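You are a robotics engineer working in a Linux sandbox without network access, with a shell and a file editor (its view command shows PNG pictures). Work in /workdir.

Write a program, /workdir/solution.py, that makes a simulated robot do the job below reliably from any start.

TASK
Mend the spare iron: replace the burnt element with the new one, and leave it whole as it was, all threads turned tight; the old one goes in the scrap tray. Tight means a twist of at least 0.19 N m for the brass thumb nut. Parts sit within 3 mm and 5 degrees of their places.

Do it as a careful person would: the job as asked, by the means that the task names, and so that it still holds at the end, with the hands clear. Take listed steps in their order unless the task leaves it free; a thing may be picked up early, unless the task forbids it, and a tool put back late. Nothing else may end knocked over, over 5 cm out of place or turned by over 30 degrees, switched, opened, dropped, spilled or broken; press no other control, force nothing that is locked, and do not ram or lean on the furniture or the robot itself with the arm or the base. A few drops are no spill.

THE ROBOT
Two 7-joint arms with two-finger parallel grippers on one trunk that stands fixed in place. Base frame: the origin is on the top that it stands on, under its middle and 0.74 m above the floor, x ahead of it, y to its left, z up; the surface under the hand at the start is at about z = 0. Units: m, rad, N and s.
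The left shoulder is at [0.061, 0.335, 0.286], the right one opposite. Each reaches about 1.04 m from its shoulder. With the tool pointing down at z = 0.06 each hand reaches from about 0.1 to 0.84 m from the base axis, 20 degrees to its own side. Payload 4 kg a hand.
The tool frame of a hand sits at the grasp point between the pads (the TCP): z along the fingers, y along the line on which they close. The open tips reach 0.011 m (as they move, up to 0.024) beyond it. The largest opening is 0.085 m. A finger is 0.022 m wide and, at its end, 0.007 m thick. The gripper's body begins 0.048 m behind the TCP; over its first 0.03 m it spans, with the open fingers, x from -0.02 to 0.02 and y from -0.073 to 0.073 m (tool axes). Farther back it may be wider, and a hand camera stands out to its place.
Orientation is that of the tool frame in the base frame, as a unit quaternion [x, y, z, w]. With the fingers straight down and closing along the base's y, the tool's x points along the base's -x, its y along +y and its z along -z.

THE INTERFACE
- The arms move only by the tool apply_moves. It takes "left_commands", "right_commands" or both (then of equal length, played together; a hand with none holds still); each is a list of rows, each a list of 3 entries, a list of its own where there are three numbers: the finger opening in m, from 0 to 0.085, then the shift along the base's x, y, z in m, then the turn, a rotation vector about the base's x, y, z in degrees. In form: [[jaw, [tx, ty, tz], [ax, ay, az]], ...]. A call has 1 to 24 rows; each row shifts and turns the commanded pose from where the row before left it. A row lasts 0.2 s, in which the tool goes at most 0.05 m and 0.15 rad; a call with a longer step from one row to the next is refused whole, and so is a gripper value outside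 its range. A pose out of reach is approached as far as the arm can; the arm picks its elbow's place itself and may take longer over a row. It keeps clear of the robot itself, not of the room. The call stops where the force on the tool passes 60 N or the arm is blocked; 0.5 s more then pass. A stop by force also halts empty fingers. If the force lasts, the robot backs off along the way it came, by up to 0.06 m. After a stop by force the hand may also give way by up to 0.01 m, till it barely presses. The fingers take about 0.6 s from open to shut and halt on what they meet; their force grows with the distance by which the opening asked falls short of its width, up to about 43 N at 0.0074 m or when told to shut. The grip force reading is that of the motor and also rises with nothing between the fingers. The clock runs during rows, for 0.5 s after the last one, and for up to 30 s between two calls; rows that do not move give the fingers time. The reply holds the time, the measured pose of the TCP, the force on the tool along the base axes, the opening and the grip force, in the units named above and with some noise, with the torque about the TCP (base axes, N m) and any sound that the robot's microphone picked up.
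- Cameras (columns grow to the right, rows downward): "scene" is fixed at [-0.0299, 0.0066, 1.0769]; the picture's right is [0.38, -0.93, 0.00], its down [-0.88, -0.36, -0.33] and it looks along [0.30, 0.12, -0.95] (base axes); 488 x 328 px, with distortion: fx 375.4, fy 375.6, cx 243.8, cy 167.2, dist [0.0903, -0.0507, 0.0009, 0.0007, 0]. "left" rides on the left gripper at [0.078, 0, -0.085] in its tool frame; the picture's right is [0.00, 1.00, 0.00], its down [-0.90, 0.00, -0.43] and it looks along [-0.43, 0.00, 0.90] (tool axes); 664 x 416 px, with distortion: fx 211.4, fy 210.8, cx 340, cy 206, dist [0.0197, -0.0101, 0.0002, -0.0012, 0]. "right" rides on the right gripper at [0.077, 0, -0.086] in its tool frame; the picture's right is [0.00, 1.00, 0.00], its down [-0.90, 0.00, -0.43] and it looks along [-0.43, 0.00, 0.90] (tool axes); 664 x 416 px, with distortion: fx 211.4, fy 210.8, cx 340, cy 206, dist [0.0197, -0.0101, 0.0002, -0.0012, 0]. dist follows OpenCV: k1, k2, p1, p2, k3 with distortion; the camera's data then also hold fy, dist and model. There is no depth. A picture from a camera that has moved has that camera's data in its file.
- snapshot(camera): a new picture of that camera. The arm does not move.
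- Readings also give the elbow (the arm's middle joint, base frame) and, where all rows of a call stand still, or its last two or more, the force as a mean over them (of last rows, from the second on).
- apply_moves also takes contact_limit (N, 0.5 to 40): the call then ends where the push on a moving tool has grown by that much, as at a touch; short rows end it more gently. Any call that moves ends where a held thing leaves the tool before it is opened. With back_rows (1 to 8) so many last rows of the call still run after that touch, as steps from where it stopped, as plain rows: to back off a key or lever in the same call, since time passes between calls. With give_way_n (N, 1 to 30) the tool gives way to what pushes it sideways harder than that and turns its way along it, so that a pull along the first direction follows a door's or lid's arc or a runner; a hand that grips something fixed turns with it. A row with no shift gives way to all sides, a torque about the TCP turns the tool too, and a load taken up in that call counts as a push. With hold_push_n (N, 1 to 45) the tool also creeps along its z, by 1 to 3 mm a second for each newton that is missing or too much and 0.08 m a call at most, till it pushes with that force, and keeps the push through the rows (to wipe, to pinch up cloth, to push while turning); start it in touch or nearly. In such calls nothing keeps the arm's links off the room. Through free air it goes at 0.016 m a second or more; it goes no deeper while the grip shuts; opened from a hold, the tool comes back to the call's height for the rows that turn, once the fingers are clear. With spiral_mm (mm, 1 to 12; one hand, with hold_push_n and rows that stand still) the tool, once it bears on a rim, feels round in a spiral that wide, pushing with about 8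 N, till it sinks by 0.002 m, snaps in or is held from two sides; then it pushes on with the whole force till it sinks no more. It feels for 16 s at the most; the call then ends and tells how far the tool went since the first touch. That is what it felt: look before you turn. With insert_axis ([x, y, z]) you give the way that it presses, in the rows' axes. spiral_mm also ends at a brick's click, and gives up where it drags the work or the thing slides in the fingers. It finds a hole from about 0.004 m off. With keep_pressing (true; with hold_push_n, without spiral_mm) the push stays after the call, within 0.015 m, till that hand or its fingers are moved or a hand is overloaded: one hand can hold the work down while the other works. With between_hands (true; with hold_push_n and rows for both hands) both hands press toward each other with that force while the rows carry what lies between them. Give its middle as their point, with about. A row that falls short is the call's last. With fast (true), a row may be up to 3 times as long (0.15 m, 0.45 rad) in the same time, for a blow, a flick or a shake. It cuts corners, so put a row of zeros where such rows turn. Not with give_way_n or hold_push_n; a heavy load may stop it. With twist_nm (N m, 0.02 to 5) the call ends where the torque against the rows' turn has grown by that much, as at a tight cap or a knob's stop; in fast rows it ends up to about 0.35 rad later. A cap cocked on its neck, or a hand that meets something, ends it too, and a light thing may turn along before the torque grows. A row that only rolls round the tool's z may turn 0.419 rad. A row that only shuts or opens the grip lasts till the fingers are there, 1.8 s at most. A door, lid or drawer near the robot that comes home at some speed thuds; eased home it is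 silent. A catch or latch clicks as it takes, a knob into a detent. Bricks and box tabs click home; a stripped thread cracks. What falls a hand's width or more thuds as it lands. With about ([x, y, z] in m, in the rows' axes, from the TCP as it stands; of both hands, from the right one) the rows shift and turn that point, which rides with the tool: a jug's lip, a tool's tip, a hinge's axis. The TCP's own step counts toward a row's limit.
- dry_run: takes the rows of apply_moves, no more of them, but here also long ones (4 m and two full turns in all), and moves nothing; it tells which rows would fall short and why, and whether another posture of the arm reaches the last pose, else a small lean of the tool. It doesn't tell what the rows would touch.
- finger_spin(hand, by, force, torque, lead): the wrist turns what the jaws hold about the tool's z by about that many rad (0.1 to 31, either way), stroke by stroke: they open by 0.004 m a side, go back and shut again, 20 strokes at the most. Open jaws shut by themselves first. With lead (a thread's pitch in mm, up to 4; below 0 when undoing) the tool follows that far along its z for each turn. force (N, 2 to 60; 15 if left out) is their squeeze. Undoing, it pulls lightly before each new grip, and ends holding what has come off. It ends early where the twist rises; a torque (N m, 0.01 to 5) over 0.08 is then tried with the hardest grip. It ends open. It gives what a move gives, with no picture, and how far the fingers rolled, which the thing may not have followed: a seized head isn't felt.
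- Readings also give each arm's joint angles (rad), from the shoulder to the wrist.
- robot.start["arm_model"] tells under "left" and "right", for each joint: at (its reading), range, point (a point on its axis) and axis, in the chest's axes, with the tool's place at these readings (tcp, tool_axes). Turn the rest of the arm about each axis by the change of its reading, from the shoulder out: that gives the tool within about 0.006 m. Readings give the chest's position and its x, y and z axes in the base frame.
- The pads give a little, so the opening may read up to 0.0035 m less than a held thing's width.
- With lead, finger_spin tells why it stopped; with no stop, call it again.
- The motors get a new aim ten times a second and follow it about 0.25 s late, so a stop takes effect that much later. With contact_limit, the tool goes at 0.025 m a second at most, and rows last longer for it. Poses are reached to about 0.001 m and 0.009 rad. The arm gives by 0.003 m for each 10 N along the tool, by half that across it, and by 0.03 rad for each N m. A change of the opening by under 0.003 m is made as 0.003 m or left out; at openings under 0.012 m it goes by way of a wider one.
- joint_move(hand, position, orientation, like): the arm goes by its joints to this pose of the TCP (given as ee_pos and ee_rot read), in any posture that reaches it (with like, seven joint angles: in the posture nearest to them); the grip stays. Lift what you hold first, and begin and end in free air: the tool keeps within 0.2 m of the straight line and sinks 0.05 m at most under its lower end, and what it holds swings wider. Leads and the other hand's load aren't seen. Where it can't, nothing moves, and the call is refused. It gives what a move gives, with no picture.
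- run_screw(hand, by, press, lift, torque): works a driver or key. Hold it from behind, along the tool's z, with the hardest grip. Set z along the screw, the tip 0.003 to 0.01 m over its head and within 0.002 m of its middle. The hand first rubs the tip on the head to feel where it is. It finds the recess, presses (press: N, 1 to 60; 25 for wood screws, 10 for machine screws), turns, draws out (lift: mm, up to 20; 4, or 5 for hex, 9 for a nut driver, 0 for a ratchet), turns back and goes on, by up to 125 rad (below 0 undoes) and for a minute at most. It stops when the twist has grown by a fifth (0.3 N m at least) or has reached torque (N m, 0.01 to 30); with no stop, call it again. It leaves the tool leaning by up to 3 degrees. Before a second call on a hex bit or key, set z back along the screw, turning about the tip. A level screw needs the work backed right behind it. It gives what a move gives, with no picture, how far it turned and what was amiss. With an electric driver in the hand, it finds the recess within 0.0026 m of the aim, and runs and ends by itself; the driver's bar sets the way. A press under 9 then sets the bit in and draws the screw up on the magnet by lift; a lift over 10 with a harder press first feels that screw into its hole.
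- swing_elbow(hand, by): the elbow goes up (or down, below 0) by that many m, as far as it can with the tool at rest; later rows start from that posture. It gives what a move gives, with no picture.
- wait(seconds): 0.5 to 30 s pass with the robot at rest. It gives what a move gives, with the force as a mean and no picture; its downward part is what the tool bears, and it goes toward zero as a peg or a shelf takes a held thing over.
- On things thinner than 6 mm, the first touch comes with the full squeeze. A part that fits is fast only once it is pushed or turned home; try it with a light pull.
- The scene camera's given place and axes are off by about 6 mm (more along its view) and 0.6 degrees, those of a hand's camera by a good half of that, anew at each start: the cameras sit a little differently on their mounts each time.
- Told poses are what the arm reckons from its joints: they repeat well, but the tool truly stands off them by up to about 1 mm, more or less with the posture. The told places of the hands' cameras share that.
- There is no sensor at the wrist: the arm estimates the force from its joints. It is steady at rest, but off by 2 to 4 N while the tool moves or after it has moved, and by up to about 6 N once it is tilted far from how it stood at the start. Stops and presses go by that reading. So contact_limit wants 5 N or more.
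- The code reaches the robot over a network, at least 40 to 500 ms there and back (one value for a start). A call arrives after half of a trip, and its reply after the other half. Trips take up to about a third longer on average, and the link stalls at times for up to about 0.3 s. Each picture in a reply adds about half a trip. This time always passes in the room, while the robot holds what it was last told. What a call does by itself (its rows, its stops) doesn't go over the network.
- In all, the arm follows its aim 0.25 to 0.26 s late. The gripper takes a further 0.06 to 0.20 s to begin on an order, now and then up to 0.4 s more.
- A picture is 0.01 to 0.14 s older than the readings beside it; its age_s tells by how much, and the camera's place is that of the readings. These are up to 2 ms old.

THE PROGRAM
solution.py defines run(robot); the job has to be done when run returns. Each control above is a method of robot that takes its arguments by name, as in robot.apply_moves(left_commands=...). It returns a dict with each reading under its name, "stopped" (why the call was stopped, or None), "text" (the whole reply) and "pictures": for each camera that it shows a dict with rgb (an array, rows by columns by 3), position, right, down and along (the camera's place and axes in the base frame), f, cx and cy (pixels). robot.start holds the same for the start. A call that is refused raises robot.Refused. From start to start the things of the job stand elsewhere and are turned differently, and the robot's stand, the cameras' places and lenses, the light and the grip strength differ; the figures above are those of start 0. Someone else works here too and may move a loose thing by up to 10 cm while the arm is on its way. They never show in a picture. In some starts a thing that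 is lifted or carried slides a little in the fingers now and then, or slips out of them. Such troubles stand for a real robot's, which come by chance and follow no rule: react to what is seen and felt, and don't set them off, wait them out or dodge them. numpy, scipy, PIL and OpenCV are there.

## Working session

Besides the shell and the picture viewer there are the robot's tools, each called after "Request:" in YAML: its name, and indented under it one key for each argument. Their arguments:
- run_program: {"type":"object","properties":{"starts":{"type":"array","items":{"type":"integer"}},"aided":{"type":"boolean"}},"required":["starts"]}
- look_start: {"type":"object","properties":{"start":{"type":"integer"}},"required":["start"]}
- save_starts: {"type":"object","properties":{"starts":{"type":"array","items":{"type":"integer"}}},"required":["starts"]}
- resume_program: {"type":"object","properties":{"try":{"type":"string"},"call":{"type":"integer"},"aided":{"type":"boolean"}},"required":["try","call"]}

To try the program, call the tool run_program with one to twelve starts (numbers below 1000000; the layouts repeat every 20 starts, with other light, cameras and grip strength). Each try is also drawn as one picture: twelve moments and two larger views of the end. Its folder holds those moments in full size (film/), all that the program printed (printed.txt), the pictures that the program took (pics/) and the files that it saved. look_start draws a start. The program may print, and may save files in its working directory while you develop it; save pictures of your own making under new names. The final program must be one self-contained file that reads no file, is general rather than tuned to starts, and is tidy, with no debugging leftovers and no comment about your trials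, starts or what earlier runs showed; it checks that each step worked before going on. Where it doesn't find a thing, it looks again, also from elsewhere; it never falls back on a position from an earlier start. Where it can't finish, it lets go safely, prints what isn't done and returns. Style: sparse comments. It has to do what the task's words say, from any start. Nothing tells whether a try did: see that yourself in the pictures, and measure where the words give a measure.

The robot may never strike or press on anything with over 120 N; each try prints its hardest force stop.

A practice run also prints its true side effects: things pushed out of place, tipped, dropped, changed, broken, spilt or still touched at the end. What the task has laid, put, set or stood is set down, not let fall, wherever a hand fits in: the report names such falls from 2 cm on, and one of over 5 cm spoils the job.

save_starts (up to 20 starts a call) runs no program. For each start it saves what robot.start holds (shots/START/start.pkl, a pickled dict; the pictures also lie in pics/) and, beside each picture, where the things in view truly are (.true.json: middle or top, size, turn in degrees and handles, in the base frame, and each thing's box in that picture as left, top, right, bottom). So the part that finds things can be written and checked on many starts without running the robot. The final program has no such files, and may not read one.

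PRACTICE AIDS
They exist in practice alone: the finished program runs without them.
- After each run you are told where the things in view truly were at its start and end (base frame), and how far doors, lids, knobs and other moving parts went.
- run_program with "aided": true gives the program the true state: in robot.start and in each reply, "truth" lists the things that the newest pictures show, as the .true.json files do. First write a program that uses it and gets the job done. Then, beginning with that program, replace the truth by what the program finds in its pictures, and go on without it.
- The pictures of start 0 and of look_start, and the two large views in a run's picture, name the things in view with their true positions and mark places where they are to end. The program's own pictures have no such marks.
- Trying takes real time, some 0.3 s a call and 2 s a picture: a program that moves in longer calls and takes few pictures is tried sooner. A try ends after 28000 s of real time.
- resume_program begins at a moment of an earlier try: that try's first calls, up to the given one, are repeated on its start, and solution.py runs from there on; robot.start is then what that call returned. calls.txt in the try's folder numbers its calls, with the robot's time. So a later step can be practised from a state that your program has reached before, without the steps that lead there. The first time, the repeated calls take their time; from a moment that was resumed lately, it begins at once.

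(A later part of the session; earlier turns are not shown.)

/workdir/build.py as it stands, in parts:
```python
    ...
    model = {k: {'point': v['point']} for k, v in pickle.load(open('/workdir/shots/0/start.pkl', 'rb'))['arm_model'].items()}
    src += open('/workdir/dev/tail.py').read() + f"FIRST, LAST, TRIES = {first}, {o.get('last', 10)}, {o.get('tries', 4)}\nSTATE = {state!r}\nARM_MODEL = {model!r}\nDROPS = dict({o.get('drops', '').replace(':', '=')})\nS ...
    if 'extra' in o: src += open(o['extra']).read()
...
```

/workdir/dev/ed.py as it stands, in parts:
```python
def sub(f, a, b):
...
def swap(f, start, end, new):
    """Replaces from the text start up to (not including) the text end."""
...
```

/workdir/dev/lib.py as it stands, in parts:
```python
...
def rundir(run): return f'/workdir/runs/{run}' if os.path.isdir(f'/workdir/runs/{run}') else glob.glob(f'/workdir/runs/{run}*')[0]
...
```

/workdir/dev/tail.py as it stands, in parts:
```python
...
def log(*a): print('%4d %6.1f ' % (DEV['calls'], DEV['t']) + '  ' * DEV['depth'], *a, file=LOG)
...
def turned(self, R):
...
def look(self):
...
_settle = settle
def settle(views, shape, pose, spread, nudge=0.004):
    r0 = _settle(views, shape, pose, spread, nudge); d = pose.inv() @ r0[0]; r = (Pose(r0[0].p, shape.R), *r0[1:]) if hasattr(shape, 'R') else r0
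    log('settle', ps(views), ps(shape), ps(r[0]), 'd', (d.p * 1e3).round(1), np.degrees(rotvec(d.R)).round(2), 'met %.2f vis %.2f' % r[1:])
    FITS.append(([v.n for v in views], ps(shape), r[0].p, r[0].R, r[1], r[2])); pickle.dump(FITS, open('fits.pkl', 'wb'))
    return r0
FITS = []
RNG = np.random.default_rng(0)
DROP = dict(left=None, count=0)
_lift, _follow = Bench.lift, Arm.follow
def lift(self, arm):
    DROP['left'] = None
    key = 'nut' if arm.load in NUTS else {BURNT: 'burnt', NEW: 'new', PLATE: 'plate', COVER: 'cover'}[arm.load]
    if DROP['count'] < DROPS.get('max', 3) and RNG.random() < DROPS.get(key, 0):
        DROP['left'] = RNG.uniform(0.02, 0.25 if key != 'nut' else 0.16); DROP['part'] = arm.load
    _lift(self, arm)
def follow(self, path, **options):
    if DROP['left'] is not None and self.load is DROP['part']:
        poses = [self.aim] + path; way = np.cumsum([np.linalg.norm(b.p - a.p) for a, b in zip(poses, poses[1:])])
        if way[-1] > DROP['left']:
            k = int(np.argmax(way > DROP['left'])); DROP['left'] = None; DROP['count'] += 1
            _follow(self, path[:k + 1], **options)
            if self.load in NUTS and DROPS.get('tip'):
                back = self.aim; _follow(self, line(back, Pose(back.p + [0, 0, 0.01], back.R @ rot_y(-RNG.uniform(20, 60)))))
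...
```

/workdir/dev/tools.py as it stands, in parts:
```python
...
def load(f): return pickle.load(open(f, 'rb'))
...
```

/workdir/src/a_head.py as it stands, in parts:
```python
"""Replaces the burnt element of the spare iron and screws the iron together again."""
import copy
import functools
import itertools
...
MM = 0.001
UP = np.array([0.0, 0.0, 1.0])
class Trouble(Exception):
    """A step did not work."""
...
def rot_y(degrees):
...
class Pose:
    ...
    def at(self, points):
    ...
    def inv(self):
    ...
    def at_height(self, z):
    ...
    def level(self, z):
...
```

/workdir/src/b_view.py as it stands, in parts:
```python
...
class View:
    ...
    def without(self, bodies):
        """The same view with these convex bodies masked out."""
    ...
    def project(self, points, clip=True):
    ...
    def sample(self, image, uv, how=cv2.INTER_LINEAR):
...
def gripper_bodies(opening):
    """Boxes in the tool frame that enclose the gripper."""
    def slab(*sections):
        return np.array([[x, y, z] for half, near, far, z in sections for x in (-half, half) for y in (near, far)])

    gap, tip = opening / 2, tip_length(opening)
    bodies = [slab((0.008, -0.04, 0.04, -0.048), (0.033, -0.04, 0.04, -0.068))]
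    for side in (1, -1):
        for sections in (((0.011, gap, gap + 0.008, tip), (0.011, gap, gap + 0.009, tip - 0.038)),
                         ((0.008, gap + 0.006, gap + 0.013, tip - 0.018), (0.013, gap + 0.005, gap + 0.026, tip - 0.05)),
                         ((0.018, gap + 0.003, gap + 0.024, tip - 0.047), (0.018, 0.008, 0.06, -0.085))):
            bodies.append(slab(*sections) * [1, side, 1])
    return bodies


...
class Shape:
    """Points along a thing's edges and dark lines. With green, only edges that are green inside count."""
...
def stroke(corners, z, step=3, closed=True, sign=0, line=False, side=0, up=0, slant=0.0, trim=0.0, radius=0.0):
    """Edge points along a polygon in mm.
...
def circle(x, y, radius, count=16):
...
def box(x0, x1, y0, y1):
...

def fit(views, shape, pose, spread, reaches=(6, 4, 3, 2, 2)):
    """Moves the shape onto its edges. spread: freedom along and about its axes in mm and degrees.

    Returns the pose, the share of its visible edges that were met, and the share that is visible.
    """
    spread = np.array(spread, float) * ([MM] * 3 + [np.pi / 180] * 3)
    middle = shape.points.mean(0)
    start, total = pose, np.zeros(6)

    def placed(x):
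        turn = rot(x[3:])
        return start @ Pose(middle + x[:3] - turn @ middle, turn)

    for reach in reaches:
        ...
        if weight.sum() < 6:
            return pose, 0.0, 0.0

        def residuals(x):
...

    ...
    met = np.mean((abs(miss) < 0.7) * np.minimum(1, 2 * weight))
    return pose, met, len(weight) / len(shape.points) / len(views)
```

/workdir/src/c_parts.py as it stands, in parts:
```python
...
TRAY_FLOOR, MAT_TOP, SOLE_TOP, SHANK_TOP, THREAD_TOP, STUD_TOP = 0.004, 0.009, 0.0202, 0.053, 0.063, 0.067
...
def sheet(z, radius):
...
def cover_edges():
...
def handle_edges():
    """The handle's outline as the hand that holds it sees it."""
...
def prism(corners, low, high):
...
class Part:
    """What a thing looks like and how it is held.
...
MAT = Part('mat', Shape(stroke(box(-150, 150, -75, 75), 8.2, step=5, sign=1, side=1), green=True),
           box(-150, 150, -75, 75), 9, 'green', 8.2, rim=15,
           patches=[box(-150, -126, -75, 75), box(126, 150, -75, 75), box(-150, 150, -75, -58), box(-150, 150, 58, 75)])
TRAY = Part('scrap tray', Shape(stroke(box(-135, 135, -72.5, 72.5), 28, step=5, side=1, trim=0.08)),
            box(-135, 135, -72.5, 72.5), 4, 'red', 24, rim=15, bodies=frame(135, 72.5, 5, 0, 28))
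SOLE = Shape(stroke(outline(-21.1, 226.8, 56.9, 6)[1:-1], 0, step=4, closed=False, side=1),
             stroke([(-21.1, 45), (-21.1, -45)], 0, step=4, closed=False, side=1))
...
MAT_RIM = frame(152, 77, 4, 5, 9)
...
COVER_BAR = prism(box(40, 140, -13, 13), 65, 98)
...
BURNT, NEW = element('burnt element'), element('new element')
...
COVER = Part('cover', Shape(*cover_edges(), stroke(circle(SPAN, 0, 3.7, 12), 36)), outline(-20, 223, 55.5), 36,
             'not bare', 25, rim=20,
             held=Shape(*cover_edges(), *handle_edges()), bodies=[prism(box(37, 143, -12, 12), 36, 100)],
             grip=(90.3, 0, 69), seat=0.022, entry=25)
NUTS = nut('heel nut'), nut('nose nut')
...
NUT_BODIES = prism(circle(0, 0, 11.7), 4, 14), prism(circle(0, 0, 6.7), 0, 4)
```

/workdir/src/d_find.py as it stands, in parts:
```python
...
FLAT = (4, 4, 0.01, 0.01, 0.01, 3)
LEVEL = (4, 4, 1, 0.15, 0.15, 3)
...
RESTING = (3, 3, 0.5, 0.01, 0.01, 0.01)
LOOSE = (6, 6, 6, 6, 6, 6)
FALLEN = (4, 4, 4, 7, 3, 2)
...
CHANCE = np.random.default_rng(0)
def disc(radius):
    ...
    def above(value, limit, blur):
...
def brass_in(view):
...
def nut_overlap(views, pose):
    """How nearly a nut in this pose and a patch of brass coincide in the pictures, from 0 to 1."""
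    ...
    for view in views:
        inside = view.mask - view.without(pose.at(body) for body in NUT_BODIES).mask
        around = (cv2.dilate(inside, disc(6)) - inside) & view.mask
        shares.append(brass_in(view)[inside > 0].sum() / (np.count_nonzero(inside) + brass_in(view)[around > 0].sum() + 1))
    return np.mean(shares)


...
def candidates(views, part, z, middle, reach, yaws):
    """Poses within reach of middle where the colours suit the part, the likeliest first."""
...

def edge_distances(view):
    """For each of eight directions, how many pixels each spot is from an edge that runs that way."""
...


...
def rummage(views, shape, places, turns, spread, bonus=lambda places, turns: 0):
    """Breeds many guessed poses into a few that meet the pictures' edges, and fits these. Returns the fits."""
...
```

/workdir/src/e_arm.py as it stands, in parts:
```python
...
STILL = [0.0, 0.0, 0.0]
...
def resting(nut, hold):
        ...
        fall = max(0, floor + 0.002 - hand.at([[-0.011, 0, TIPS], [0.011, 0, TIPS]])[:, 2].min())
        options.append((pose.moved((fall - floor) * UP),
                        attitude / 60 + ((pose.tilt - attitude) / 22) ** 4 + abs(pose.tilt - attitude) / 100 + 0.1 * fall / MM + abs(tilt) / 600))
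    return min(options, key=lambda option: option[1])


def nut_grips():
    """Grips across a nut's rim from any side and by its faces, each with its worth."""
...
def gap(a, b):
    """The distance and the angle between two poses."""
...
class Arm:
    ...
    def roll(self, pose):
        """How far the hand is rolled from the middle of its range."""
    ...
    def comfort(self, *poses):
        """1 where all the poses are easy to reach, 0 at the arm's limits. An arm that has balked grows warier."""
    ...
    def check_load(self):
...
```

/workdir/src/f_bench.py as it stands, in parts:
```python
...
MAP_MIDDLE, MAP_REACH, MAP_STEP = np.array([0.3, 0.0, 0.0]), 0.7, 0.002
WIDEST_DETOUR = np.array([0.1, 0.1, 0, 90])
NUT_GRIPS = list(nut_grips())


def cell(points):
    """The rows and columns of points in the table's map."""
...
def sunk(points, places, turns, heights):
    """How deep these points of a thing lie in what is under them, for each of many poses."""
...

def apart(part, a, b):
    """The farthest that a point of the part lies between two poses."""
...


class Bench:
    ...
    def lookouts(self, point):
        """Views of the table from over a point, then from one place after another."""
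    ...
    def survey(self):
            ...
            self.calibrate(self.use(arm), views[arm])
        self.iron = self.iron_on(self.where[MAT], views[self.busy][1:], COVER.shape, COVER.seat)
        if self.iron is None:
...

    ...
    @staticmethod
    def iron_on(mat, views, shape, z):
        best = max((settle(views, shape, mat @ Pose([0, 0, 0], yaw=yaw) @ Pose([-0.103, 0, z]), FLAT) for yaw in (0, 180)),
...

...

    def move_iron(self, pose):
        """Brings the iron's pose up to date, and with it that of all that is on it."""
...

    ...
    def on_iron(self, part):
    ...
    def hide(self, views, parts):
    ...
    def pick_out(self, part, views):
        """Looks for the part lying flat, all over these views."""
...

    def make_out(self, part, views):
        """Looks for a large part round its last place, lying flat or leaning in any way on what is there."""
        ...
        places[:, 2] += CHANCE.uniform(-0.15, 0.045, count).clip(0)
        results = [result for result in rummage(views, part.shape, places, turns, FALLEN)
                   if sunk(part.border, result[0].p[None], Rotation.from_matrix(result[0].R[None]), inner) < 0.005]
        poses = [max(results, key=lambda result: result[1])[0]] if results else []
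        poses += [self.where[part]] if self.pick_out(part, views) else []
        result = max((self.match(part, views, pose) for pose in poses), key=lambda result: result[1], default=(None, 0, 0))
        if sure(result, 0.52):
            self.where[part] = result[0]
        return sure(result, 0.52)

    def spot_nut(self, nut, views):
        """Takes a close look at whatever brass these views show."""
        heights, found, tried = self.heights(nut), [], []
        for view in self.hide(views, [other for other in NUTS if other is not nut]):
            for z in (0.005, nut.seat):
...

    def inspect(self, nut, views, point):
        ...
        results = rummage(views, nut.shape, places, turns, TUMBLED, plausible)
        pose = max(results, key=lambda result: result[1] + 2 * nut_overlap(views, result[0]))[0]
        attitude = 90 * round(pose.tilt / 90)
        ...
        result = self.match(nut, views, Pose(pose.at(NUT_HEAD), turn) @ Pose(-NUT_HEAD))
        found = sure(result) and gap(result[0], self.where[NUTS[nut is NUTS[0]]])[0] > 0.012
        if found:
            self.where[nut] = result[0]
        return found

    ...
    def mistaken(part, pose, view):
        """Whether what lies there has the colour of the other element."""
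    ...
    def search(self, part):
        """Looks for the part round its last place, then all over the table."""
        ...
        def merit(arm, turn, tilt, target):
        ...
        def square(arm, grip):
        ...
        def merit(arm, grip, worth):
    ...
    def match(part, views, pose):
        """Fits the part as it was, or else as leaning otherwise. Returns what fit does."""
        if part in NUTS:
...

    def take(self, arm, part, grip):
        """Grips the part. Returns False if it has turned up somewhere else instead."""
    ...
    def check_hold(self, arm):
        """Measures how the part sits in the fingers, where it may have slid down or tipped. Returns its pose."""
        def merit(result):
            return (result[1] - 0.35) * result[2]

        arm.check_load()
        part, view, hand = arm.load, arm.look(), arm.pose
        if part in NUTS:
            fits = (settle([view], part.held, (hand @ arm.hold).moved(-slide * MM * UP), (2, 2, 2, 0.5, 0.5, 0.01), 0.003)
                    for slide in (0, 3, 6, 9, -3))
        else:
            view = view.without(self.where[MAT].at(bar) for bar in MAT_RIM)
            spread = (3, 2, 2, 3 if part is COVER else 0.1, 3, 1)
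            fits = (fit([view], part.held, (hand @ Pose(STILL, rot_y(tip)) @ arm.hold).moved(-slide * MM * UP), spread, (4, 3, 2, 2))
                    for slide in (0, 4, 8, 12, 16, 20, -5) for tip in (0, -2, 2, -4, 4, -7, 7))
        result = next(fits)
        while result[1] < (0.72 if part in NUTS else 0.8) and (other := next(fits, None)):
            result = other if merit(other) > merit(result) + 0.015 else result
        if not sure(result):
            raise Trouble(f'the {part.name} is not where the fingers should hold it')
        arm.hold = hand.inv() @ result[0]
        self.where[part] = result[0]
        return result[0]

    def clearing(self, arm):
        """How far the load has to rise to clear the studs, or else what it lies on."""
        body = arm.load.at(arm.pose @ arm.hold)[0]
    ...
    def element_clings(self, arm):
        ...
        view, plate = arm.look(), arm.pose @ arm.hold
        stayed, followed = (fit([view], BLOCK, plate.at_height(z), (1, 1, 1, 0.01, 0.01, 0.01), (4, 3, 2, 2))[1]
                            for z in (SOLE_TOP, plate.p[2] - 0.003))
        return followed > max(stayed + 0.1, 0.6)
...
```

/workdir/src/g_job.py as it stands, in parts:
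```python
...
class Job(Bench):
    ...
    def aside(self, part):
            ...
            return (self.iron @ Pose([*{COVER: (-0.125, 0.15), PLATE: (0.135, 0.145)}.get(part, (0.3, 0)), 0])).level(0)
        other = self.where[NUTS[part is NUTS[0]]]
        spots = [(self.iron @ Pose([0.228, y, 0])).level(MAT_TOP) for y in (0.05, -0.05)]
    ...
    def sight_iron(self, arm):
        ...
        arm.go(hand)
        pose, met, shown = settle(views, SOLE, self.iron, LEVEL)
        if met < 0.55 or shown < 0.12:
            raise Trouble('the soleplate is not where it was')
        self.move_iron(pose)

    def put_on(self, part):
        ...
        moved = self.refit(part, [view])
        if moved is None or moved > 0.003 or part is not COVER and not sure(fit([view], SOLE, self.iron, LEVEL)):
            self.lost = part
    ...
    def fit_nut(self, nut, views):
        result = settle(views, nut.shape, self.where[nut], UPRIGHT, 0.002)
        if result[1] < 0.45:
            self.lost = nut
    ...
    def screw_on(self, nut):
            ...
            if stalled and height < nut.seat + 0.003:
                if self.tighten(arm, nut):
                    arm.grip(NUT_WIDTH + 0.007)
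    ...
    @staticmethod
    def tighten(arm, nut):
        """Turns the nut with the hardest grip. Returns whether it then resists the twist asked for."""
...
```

```bash
cd /workdir && cat > dev/t1.py <<'E'
exec(open('/workdir/dev/lib.py').read())
import re
for run in sys.argv[1:]:
    out='';
    for l in open(rundir(run)+'/log.txt'):
        if m:=re.search(r'===== (\d+)',l):
            k=int(m[1])
            if k in (1,2,9,10): out+='\n%s step %d: '%(run,k)
        if k not in (1,2,9,10): continue
        if m:=re.search(r'settle \[v(\d+)\] \w+ nut \((\S+) (\S+) (\S+)',l):
            d=load(f'{rundir(run)}/v{int(m[1]):03d}.pkl'); p=np.array([m[2],m[3]],float)/1e3
            T=[t for t in d['truth'] if 'nut' in t['name'] and 'tilt' in t and np.linalg.norm(t['centre'][:2]-p)<0.02]
            if T and 55<float(m[4])<66: out+='%.0f@%s '%(T[0]['yaw'],m[4])
        if 'spin -90' in l: out+='H '
        if m:=re.search(r'rolled: (\S+)',l): out+='F%s '%m[1]
        if (m:=re.search(r'T brass thumb nut \[(.*?)\] (\S+)',l)) and k>8 and '0.064' in m[1]: out+='[%s] '%m[2]
    print(out)
E
python dev/t1.py 032_start52 032_start53 032_start54 032_start59; python - <<'E'
import pickle
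d=pickle.load(open('/workdir/runs/032_start52/v130.pkl','rb'))
for t in d['truth']: print(t)
E
```

```text
032_start52 step 1: -90@57.9 -179@59.0 94@59.4 5@60.4 -85@61.0 -174@61.7 96@62.6 6@63.4 -85@64.2 
032_start52 step 2: -90@58.3 178@58.6 88@59.2 -3@59.8 -94@60.0 176@61.1 86@62.1 -5@63.0 -95@63.9 
032_start52 step 9: 140@64.1 -131@63.2 -131@62.6 -41@62.4 49@60.8 139@60.6 -131@59.9 -41@59.7 H F0.995 171@59.4 H F0.995 24@58.3 131@57.7 127@57.8 H F0.0 [111.0] 
032_start52 step 10: 145@64.2 -125@63.5 -125@63.2 -34@62.3 56@62.0 146@61.1 -124@60.5 -34@59.4 56@58.9 147@58.0 130@57.8 H F0.017 [111.0] [114.0] 

032_start53 step 1: -90@57.2 -179@58.2 92@59.1 8@59.9 -81@60.6 -170@61.0 100@62.4 10@63.3 -80@64.0 
032_start53 step 2: -90@57.7 178@58.1 88@59.4 -4@60.3 -94@60.9 176@61.9 86@62.4 -4@62.9 -94@63.5 
032_start53 step 9: -109@64.0 -19@63.4 -20@63.3 71@63.0 162@62.4 -108@61.7 -18@61.3 72@60.4 162@60.2 -107@59.1 -124@58.7 -125@59.2 H F0.017 [-139.0] 
032_start53 step 10: -110@63.5 -20@63.0 -20@63.1 71@62.5 162@61.9 -107@61.1 -16@60.5 80@60.2 177@59.0 -93@58.4 -124@57.9 -124@57.9 H F0.279 [-139.0] [-138.0] 

032_start54 step 1: -90@58.2 -180@58.4 90@58.6 0@59.7 -93@60.5 169@61.6 78@62.2 -12@63.1 -103@64.1 
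032_start54 step 2: -90@57.8 -179@58.3 90@59.0 0@59.7 -90@60.2 -180@61.3 91@62.2 0@63.0 -90@63.8 
032_start54 step 9: -133@62.9 -43@62.8 -44@62.1 47@62.0 137@61.4 -133@60.9 -43@60.2 47@59.3 137@58.8 -132@58.1 -149@58.0 H F0.0 [-162.0] 
032_start54 step 10: -105@62.9 -14@62.5 -15@61.9 76@61.2 168@60.5 -98@60.0 -1@59.8 H F0.995 -148@59.1 -59@58.9 H F0.995 153@58.1 -114@57.0 -117@56.4 -118@56.3 H F0.017 [-163.0] [-131.0] 

032_start59 step 1: -90@58.2 -179@58.9 92@59.0 3@60.0 -81@60.7 -170@61.1 100@61.8 10@62.9 -80@63.9 
032_start59 step 2: -90@56.9 178@57.3 88@58.8 -3@59.0 -94@59.2 176@60.1 86@61.0 -4@62.1 -94@63.0 
032_start59 step 9: -89@63.2 1@62.6 1@62.7 92@61.7 -179@61.1 -88@60.8 2@59.5 92@59.0 -178@58.2 -87@57.1 -103@56.9 H F0.017 [-118.0] 
032_start59 step 10: -105@63.5 -15@62.8 -15@62.6 76@61.3 165@60.7 -104@60.4 -14@59.8 76@59.4 166@58.6 -103@57.5 -120@56.8 -120@56.6 H F0.017 [-118.0] [-135.0] 
{'name': 'new element', 'centre': [0.281, 0.075, 0.033], 'size': [0.222, 0.095, 0.024], 'yaw': -90.0, 'tilt': 0, 'foot_top_z': [0.021, 0.045]}
{'name': 'iron cover', 'centre': [0.28, 0.073, 0.072], 'size': [0.243, 0.111, 0.1], 'yaw': -90.0, 'tilt': 0, 'foot_top_z': [0.022, 0.122]}
{'name': 'brass thumb nut', 'centre': [0.28, 0.173, 0.064], 'size': [0.025, 0.025, 0.014], 'yaw': 111.0, 'tilt': 0, 'foot_top_z': [0.057, 0.071]}
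{'name': 'brass thumb nut', 'centre': [0.281, -0.008, 0.069], 'size': [0.025, 0.025, 0.014], 'yaw': -125.0, 'tilt': 0, 'foot_top_z': [0.062, 0.076]}
{'name': 'burnt element', 'centre': [0.279, 0.395, 0.016], 'size': [0.222, 0.095, 0.024], 'yaw': 110.0, 'tilt': 0, 'foot_top_z': [0.004, 0.028]}
{'name': 'scrap tray', 'top': [0.28, 0.395, 0.004], 'size': [0.264, 0.139], 'yaw': -70.0}
{'name': 'rubber service mat', 'centre': [0.28, 0.07, 0.005], 'size': [0.3, 0.15, 0.009], 'yaw': -90.0, 'tilt': 0, 'foot_top_z': [0.0, 0.009]}
{'name': 'soleplate', 'centre': [0.28, 0.072, 0.038], 'size': [0.247, 0.115, 0.058], 'yaw': -90.0, 'tilt': 0, 'foot_top_z': [0.009, 0.067]}
{'name': 'iron leaflet', 'centre': [0.617, 0.065, 0.133], 'size': [0.42, 0.193, 0.265], 'yaw': -94.0, 'tilt': 0, 'foot_top_z': [0.0, 0.265]}
{'name': 'scrap tray', 'centre': [0.28, 0.395, 0.014], 'size': [0.27, 0.145, 0.028], 'yaw': -70.0, 'tilt': 0, 'foot_top_z': [0.0, 0.028]}
```

```bash
cd /workdir && cp -r src dev/src_032 && awk 'length>120 {print FILENAME":"FNR": "length" "$0}' src/*.py | cut -c1-175; python - <<'E'
import re,glob,ast,collections
s=''.join(open(f).read() for f in sorted(glob.glob('/workdir/src/*.py')))
t=ast.parse(s); names=collections.Counter(re.findall(r'[A-Za-z_]\w*',s))
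d=set()
for n in ast.walk(t):
    if isinstance(n,(ast.FunctionDef,ast.ClassDef)): d.add(n.name)
    if isinstance(n,ast.Name) and isinstance(n.ctx,ast.Store): d.add(n.id)
    if isinstance(n,ast.Attribute) and isinstance(n.ctx,ast.Store): d.add(n.attr)
    if isinstance(n,ast.arg): d.add(n.arg)
print([x for x in d if names[x]<2])
for f in ast.walk(t):
    if isinstance(f,ast.FunctionDef):
        st={n.id for n in ast.walk(f) if isinstance(n,ast.Name) and isinstance(n.ctx,ast.Store)}|{a.arg for a in f.args.args}
        ld={n.id for n in ast.walk(f) if isinstance(n,ast.Name) and isinstance(n.ctx,ast.Load)}
        if st-ld-{'_','self'}: print(f.name,st-ld-{'_','self'})
E
```

```text
src/b_view.py:73: 121                          ((0.008, gap + 0.006, gap + 0.013, tip - 0.018), (0.013, gap + 0.005, gap + 0.026, tip - 0.05)),
src/b_view.py:95: 121         shape.points, shape.tangents, shape.facing = (field @ R.T for field in (self.points, self.tangents, self.facing))
src/c_parts.py:42: 121     return [stroke(corners, z, step=2, closed=closed, sign=1, side=side, trim=0.1) for z, side in ((low, -1), (high, 1))]
src/c_parts.py:134: 124 PLATE = Part('pressure plate', Shape(*sheet(8, 4.1), stroke(WINDOW, 8, step=2, side=-1), stroke(WINDOW, 0, step=4, side=1)),
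src/d_find.py:32: 126     bare = above(red + yellow, -0.1, 0.08) * above(-red, -0.16, 0.04) * above(-yellow, -0.27, 0.05) * above(bright, -0.9, 0.1)
src/d_find.py:50: 123         shares.append(brass_in(view)[inside > 0].sum() / (np.count_nonzero(inside) + brass_in(view)[around > 0].sum() + 1))
src/e_arm.py:40: 146                         attitude / 60 + ((pose.tilt - attitude) / 22) ** 4 + abs(pose.tilt - attitude) / 100 + 0.1 * fall / MM + abs(tilt) / 600))
src/e_arm.py:171: 122         twist, pitch, roll = np.arctan2(hand[1, 2], hand[0, 2]), np.arccos(hand[2, 2]), np.arctan2(hand[2, 1], hand[2, 0])
src/f_bench.py:66: 121         bodies += [base * [1, 1, 0] + prism(circle(0, 0, 60), 0, 400) for base in [UP] + [a.shoulder for a in self.arms]]
src/f_bench.py:167: 123         best = max((settle(views, shape, mat @ Pose([0, 0, 0], yaw=yaw) @ Pose([-0.103, 0, z]), FLAT) for yaw in (0, 180)),
src/f_bench.py:223: 121         others = [other for other in self.where if other not in (part, MAT) and (other is not TRAY or part is not BURNT)]
src/f_bench.py:252: 123         result = max((self.match(part, views, pose) for pose in poses), key=lambda result: result[1], default=(None, 0, 0))
src/f_bench.py:276: 122             on_brass = sum(view.sample(cv2.erode(brass_in(view), disc(1)), view.project(points)).sum(1) for view in views)
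src/f_bench.py:359: 121             ease = 4 * min(0.4, arm.comfort(hand, hand.moved(0.055 * UP))) + hand.tilt / 600 - abs(arm.roll(hand)) / 2000
src/f_bench.py:363: 122         grips = [(Pose(STILL, turn) @ grip, worth) for turn in map(rot_z, range(0, 360, 15)) for grip, worth in NUT_GRIPS]
src/f_bench.py:364: 123         options = ((arm, grip, worth) for grip, worth in grips if (self.where[nut] @ grip).tilt > 148 for arm in self.arms)
src/f_bench.py:431: 122             fits = (settle([view], part.held, (hand @ arm.hold).moved(-slide * MM * UP), (2, 2, 2, 0.5, 0.5, 0.01), 0.003)
src/f_bench.py:436: 133             fits = (fit([view], part.held, (hand @ Pose(STILL, rot_y(tip)) @ arm.hold).moved(-slide * MM * UP), spread, (4, 3, 2, 2))
src/g_job.py:117: 124         """Lowers the load past a ledge of both studs, trying a little to each side if it catches. Returns where it fits."""
['__matmul__']
tighten {'nut'}
```

```bash
cd /workdir && python - <<'E'
import sys,re; sys.path.insert(0,'dev')
from ed import *
sub('a',"import copy\n","import collections\nimport copy\n")
# --- Fit
sub('b','''def fit(views, shape, pose, spread, reaches=(6, 4, 3, 2, 2)):
    """Moves the shape onto its edges. spread: freedom along and about its axes in mm and degrees.

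    Returns the pose, the share of its visible edges that were met, and the share that is visible.
    """
''','''class Fit(collections.namedtuple('Fit', 'pose met shown', defaults=(None, 0.0, 0.0))):
    """A shape's pose, the share of its visible edges that were met, and the share that is visible."""

    def sure(self, least=0.58):
        return self.met > least and self.shown > 0.11


def best_of(fits):
    return max(fits, key=lambda result: result.met, default=Fit())


def fit(views, shape, pose, spread, reaches=(6, 4, 3, 2, 2)):
    """Moves the shape onto its edges. spread: freedom along and about its axes in mm and degrees."""
''')
sub('b',"return pose, 0.0, 0.0","return Fit(pose)")
sub('b',"return pose, met, len(weight) / len(shape.points) / len(views)","return Fit(pose, met, len(weight) / len(shape.points) / len(views))")
sub('b','''        for sections in (((0.011, gap, gap + 0.008, tip), (0.011, gap, gap + 0.009, tip - 0.038)),
                         ((0.008, gap + 0.006, gap + 0.013, tip - 0.018), (0.013, gap + 0.005, gap + 0.026, tip - 0.05)),
                         ((0.018, gap + 0.003, gap + 0.024, tip - 0.047), (0.018, 0.008, 0.06, -0.085))):
            bodies.append(slab(*sections) * [1, side, 1])
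    return bodies
''','')
sub('b','''    bodies = [slab((0.008, -0.04, 0.04, -0.048), (0.033, -0.04, 0.04, -0.068))]
    for side in (1, -1):
''','''    palm = slab((0.008, -0.04, 0.04, -0.048), (0.033, -0.04, 0.04, -0.068))
    finger = [slab((0.011, gap, gap + 0.008, tip), (0.011, gap, gap + 0.009, tip - 0.038)),
              slab((0.008, gap + 0.006, gap + 0.013, tip - 0.018), (0.013, gap + 0.005, gap + 0.026, tip - 0.05)),
              slab((0.018, gap + 0.003, gap + 0.024, tip - 0.047), (0.018, 0.008, 0.06, -0.085))]
    return [palm] + [link * [1, side, 1] for side in (1, -1) for link in finger]
''')
sub('b',"shape.points, shape.tangents, shape.facing = (field @ R.T for field in (self.points, self.tangents, self.facing))",
        "shape.points, shape.tangents, shape.facing = self.points @ R.T, self.tangents @ R.T, self.facing @ R.T")
sub('c',"    return [stroke(corners, z, step=2, closed=closed, sign=1, side=side, trim=0.1) for z, side in ((low, -1), (high, 1))]",
        "    return [stroke(corners, z, step=2, closed=closed, sign=1, side=side, trim=0.1)\n            for z, side in ((low, -1), (high, 1))]")
sub('c',"PLATE = Part('pressure plate', Shape(*sheet(8, 4.1),","PLATE = Part('pressure plate',\n             Shape(*sheet(8, 4.1),")
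sub('c','''             'not bare', 25, rim=20,
             held=Shape(*cover_edges(), *handle_edges()), bodies=[prism(box(37, 143, -12, 12), 36, 100)],
             grip=(90.3, 0, 69), seat=0.022, entry=25)''','''             'not bare', 25, rim=20, held=Shape(*cover_edges(), *handle_edges()),
             bodies=[prism(box(37, 143, -12, 12), 36, 100)], grip=(90.3, 0, 69), seat=0.022, entry=25)''')
sub('d',"    bare = above(red + yellow, -0.1, 0.08) * above(-red, -0.16, 0.04) * above(-yellow, -0.27, 0.05) * above(bright, -0.9, 0.1)\n",
        "    warm = above(red + yellow, -0.1, 0.08) * above(-red, -0.16, 0.04) * above(-yellow, -0.27, 0.05)\n    bare = warm * above(bright, -0.9, 0.1)\n")
sub('d','''        inside = view.mask - view.without(pose.at(body) for body in NUT_BODIES).mask
        around = (cv2.dilate(inside, disc(6)) - inside) & view.mask
        shares.append(brass_in(view)[inside > 0].sum() / (np.count_nonzero(inside) + brass_in(view)[around > 0].sum() + 1))
''','''        brass, inside = brass_in(view), view.mask - view.without(pose.at(body) for body in NUT_BODIES).mask
        around = (cv2.dilate(inside, disc(6)) - inside) & view.mask
        shares.append(brass[inside > 0].sum() / (np.count_nonzero(inside) + brass[around > 0].sum() + 1))
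''')
swap('d','def settle(','def edge_distances','''def settle(views, shape, pose, spread, nudge=0.004):
    """Fits from the pose, then from poses round the best fit while that helps."""
    middle = shape.points.mean(0)
    best = fit(views, shape, pose, spread)
    for _ in range(4):
        before = best
        for x, y, yaw in ((2, 0, 0), (-2, 0, 0), (0, 1, 0), (0, -1, 0), (0, 0, 3), (0, 0, -3), (1, 0, 0), (-1, 0, 0)):
            if best.met > 0.8:
                return best
            if abs(yaw) > 10 * spread[5]:
                continue
            start = pose @ Pose(middle + nudge * np.array([x, y, 0]), yaw=yaw) @ Pose(-middle)
            other = fit(views, shape, start, spread)
            if other.met > best.met + 0.03:
                best = other
        if best is before:
            break
        pose = best.pose if max(spread[3:5]) < 1 else Pose(best.pose.p, pose.R)
    return best


''')
sub('e','''        options.append((pose.moved((fall - floor) * UP),
                        attitude / 60 + ((pose.tilt - attitude) / 22) ** 4 + abs(pose.tilt - attitude) / 100 + 0.1 * fall / MM + abs(tilt) / 600))
''','''        lean = abs(pose.tilt - attitude)
        drawbacks = attitude / 60 + (lean / 22) ** 4 + lean / 100 + 0.1 * fall / MM + abs(tilt) / 600
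        options.append((pose.moved((fall - floor) * UP), drawbacks))
''')
sub('e','''        twist, pitch, roll = np.arctan2(hand[1, 2], hand[0, 2]), np.arccos(hand[2, 2]), np.arctan2(hand[2, 1], hand[2, 0])
        return np.array([-self.sign * turn, lean, 0, bend, self.sign * twist, pitch, -self.sign * roll])''','''        twist, roll = np.arctan2(hand[1, 2], hand[0, 2]), np.arctan2(hand[2, 1], hand[2, 0])
        return np.array([-self.sign * turn, lean, 0, bend, self.sign * twist, np.arccos(hand[2, 2]), -self.sign * roll])''')
sub('f',"        bodies += [base * [1, 1, 0] + prism(circle(0, 0, 60), 0, 400) for base in [UP] + [a.shoulder for a in self.arms]]",
        "        bodies += [POST + base * [1, 1, 0] for base in (UP, *(arm.shoulder for arm in self.arms))]")
sub('f',"NUT_GRIPS = list(nut_grips())\n","POST = prism(circle(0, 0, 60), 0, 400)\nNUT_GRIPS = list(nut_grips())\n")
swap('f',"        best = max((settle(views, shape, mat @","    def move_iron",'''        best = best_of(settle(views, COVER.shape, mat.turned(yaw) @ Pose([-0.103, 0, COVER.seat]), FLAT)
                       for yaw in (0, 180))
        return best.pose.level(SOLE_TOP) if best.met > 0.45 else None

    def find_iron(self):
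        shape, z = (COVER.shape, COVER.seat) if self.on_iron(COVER) else (SOLE, SOLE_TOP)
        for view in self.lookouts(self.iron.at(COVER.middle)):
            result = settle([view], shape, self.iron.at_height(z), FLAT)
            if not result.sure():
                turns = Rotation.from_rotvec(np.outer(CHANCE.normal(self.iron.yaw, 15, 20000), UP), degrees=True)
                middles = self.iron.at_height(z).at(COVER.middle + CHANCE.uniform(-0.11, 0.11, (20000, 3)) * [1, 1, 0])
                results = rummage([view], shape, middles - turns.apply(COVER.middle), turns, FLAT)
                result = max(results, key=lambda result: result.met * min(result.shown, 0.4))
            if result.sure():
                stayed = self.match(MAT, [view], self.where[MAT])
                self.move_iron(result.pose)
                self.where[MAT] = best_of([stayed, self.match(MAT, [view], self.where[MAT])]).pose.level(0)
                return
        raise Trouble('the iron is nowhere to be seen')

''')
sub('f',"def iron_on(mat, views, shape, z):","def iron_on(mat, views):")
sub('f',"views[self.busy][1:], COVER.shape, COVER.seat)","views[self.busy][1:])")
swap('f',"        others = [other for other in self.where if other not in (part, MAT) and","    def make_out",'''        beneath = (MAT, TRAY) if part is BURNT else (MAT,)
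        others = [other for other in self.where if other not in (part, *beneath)]
        yaws = range(0, 180 if part is TRAY else 360, 4)
        found = []
        for pose, score in candidates(self.hide(views, others), part, 0, MAP_MIDDLE, 0.6, yaws):
            view = max(views, key=clarity)
            result = self.match(part, [view], pose) if score > 0.35 else Fit()
            if result.sure() and result.shown > 0.35 and not self.mistaken(part, result.pose, view):
                found.append((score + result.met, result.pose))
                if score + result.met > 1.4:
                    break
        if found:
            self.where[part] = max(found, key=lambda entry: entry[0])[1]
        return bool(found)

''')
swap('f',"        results = [result for result in rummage(views, part.shape, places, turns, FALLEN)","    def spot_nut",'''        results = [result for result in rummage(views, part.shape, places, turns, FALLEN)
                   if sunk(part.border, result.pose.p[None], Rotation.from_matrix(result.pose.R[None]), inner) < 0.005]
        poses = [best_of(results).pose] if results else []
        poses += [self.where[part]] if self.pick_out(part, views) else []
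        result = best_of(self.match(part, views, pose) for pose in poses)
        if result.sure(0.52):
            self.where[part] = result.pose
        return result.sure(0.52)

''')
sub('f','''            on_brass = sum(view.sample(cv2.erode(brass_in(view), disc(1)), view.project(points)).sum(1) for view in views)
            depth = (floor[cell(points)].clip(0, MAT_TOP) - points[..., 2]).max(1)
            return on_brass - 10''','''            on_brass = sum(view.sample(cv2.erode(brass_in(view), disc(1)), view.project(points)) for view in views)
            depth = (floor[cell(points)].clip(0, MAT_TOP) - points[..., 2]).max(1)
            return on_brass.sum(1) - 10''')
sub('f',"key=lambda result: result[1] + 2 * nut_overlap(views, result[0]))[0]","key=lambda result: result.met + 2 * nut_overlap(views, result.pose)).pose")
sub('f','''        found = sure(result) and gap(result[0], self.where[NUTS[nut is NUTS[0]]])[0] > 0.012
        if found:
            self.where[nut] = result[0]''','''        found = result.sure() and apart(nut, result.pose, self.where[other_nut(nut)]) > 0.012
        if found:
            self.where[nut] = result.pose''')
sub('f',"self.hide(views, [other for other in NUTS if other is not nut])","self.hide(views, [other_nut(nut)])")
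sub('g',"other = self.where[NUTS[part is NUTS[0]]]","other = self.where[other_nut(part)]")
sub('f',"def apart(part, a, b):","def other_nut(nut):\n    return NUTS[1 - NUTS.index(nut)]\n\n\ndef apart(part, a, b):")
sub('f','''            ease = 4 * min(0.4, arm.comfort(hand, hand.moved(0.055 * UP))) + hand.tilt / 600 - abs(arm.roll(hand)) / 2000
            return worth - clash + ease + 0.3 * (arm is handy) + (clash < 1 and square(arm, grip))
''','''            comfort = min(0.4, arm.comfort(hand, hand.moved(0.055 * UP)))
            ease = 4 * comfort + hand.tilt / 600 - abs(arm.roll(hand)) / 2000
            return worth - clash + ease + 0.3 * (arm is handy) + (clash < 1 and square(arm, grip))
''')
sub('f','''        grips = [(Pose(STILL, turn) @ grip, worth) for turn in map(rot_z, range(0, 360, 15)) for grip, worth in NUT_GRIPS]
        options = ((arm, grip, worth) for grip, worth in grips if (self.where[nut] @ grip).tilt > 148 for arm in self.arms)
        arm, grip, _ = max(options, key=lambda option: merit(*option))''','''        grips = [(Pose(STILL, yaw=yaw) @ grip, worth) for yaw in range(0, 360, 15) for grip, worth in NUT_GRIPS]
        grips = [(grip, worth) for grip, worth in grips if (self.where[nut] @ grip).tilt > 148]
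        arm, grip, _ = max(((arm, *way) for way in grips for arm in self.arms), key=lambda option: merit(*option))''')
swap('f','''        """Fits the part as it was''',"    def take(",'''        """Fits the part as it was, or else as leaning otherwise."""
        if part in NUTS:
            place, met, shown = settle(views, part.shape.turned(pose.R), Pose(pose.p), RESTING)
            pose = Pose(place.p, pose.R)
            return Fit(pose, max(met, (met + nut_overlap(views, pose)) / 2), shown)
        if part is COVER:
            views = [view.without([pose.at(COVER_BAR)]) for view in views]
        result = settle(views, part.shape, pose, LEVEL)
        if 0.25 < result.met < 0.7:
            loose = settle(views, part.shape, pose, LOOSE)
            result = loose if loose.met > result.met + 0.12 else result
        pose, met, shown = result
        return Fit(pose if pose.tilt > 2 else pose.level(pose.at(part.grip * [1, 1, 0])[2]), met, shown)

    def refit(self, part, views):
        """Brings the part's pose up to date. Returns how far it has moved, or None if it is not there."""
        result = self.match(part, views, self.where[part])
        moved = apart(part, self.where[part], result.pose)
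        if not result.sure():
            return 0.0 if result.sure(0.42) and moved < 0.002 else None
        self.where[part] = result.pose
        return moved

''')
swap('f',"        def merit(result):\n            return (result[1] - 0.35)","    def clearing",'''        def merit(result):
            return (result.met - 0.35) * result.shown

        def guess(slide, tip=0):
            return (arm.pose @ Pose(STILL, rot_y(tip)) @ arm.hold).moved(-slide * MM * UP)

        arm.check_load()
        part, view = arm.load, arm.look()
        if part in NUTS:
            fits = (settle([view], part.held, guess(slide), PINCHED, 0.003) for slide in (0, 3, 6, 9, -3))
        else:
            view = view.without(self.where[MAT].at(bar) for bar in MAT_RIM)
            spread = (3, 2, 2, 3 if part is COVER else 0.1, 3, 1)
            fits = (fit([view], part.held, guess(slide, tip), spread, (4, 3, 2, 2))
                    for slide in (0, 4, 8, 12, 16, 20, -5) for tip in (0, -2, 2, -4, 4, -7, 7))
        result = next(fits)
        while result.met < (0.72 if part in NUTS else 0.8) and (other := next(fits, None)):
            result = other if merit(other) > merit(result) + 0.015 else result
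        if not result.sure():
            raise Trouble(f'the {part.name} is not where the fingers should hold it')
        arm.hold, self.where[part] = arm.pose.inv() @ result.pose, result.pose
        return result.pose

''')
sub('d',"LOOSE = ","PINCHED = (2, 2, 2, 0.5, 0.5, 0.01)\nLOOSE = ")
sub('f',"(4, 3, 2, 2))[1]\n","(4, 3, 2, 2)).met\n")
sub('g','''        pose, met, shown = settle(views, SOLE, self.iron, LEVEL)
        if met < 0.55 or shown < 0.12:
            raise Trouble('the soleplate is not where it was')
        self.move_iron(pose)''','''        result = settle(views, SOLE, self.iron, LEVEL)
        if not result.sure(0.55):
            raise Trouble('the soleplate is not where it was')
        self.move_iron(result.pose)''')
sub('g',"not sure(fit([view], SOLE, self.iron, LEVEL))","not fit([view], SOLE, self.iron, LEVEL).sure()")
sub('g','trying a little to each side if it catches. Returns where it fits.','trying to each side if it catches. Returns where it fits.')
sub('g','''        if result[1] < 0.45:''','''        if result.met < 0.45:''')
sub('g','''        self.where[nut] = result[0]
        return result[0].p[2]''','''        self.where[nut] = result.pose
        return result.pose.p[2]''')
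sub('g',"def tighten(arm, nut):","def tighten(arm):"); sub('g',"self.tighten(arm, nut)","self.tighten(arm)")
s=open('dev/tail.py').read()
s=s.replace("'met %.2f vis %.2f' % r[1:])","'met %.2f vis %.2f' % tuple(r[1:]))"); open('dev/tail.py','w').write(s)
E
grep -n "sure(\|result\[" src/*.py | grep -v "\.sure(\|def sure"; awk 'length>120 {print FILENAME":"FNR": "length" "$0}' src/*.py | cut -c1-175; python dev/n9.py 031 | head -3; python dev/n10.py | head -3; python dev/m6.py 2>&1 | tail -5
```

```text
Counter({'none': 9, 'right': 6}) right met [0.66 0.66 0.69] none met [0.37 0.44 0.44]
right 031_start45 v24 truth [0.349, 0.046, 0.022] t90 | (355.2 46.7 21.1 y-173.50 t90.00) e1.2 met 0.69 vis 0.32 brass 0.78
none 031_start45 v27 (373.4 242.3 18.9 y178.92 t105.92) 0.36 brass 0.00
 0 | heel at [330. -54.] handy r 1.00 stud 1.00 -> r t180 xy0 | nose at [230. -54.] handy l 1.00 stud 1.00 -> l t180 xy0 
 1 | heel at [ 330. -256.] handy l 0.92 stud 1.00 -> l t180 xy0 | nose at [ 229. -255.] handy l 1.00 stud 1.00 -> l t180 xy0 
 2 | heel at [ 281. -254.] handy l 1.00 stud 1.00 -> l t180 xy0 | nose at [ 180. -254.] handy l 0.32 stud 1.00 -> l t180 xy0 
Traceback (most recent call last):
  File "/workdir/dev/m6.py", line 6, in <module>
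    for f in sorted(glob.glob(f'runs/{sys.argv[1]}*/log.txt')):
                                      ~~~~~~~~^^^
IndexError: list index out of range
```

```bash
cd /workdir && timeout 500 python dev/m6.py 031 2>&1 | tail -8 | cut -c1-200; python build.py dev tries=7 drops=nut:0.3,plate:0.25,cover:0.25,burnt:0.2,new:0.3,max:2,seed:5
```

```text
start42 new e v56 was True | truth (-148.0, 0) | 0.85 y-148 t0 5s
start47 cover v85 was True | truth (-92.0, 0) | 0.85 y-92 t0 6s
start48 new e v57 was True | truth (-43.0, 0) | 0.93 y-43 t0 5s
start49 cover v40 was True | truth (-90.0, 0) | 0.86 y-90 t0 7s
start51 cover v40 was True | truth (-78.0, 0) | 0.80 y-77 t0 6s
start51 cover v90 was True | truth (-91.0, 0) | 0.89 y-90 t0 6s
1902 lines
```

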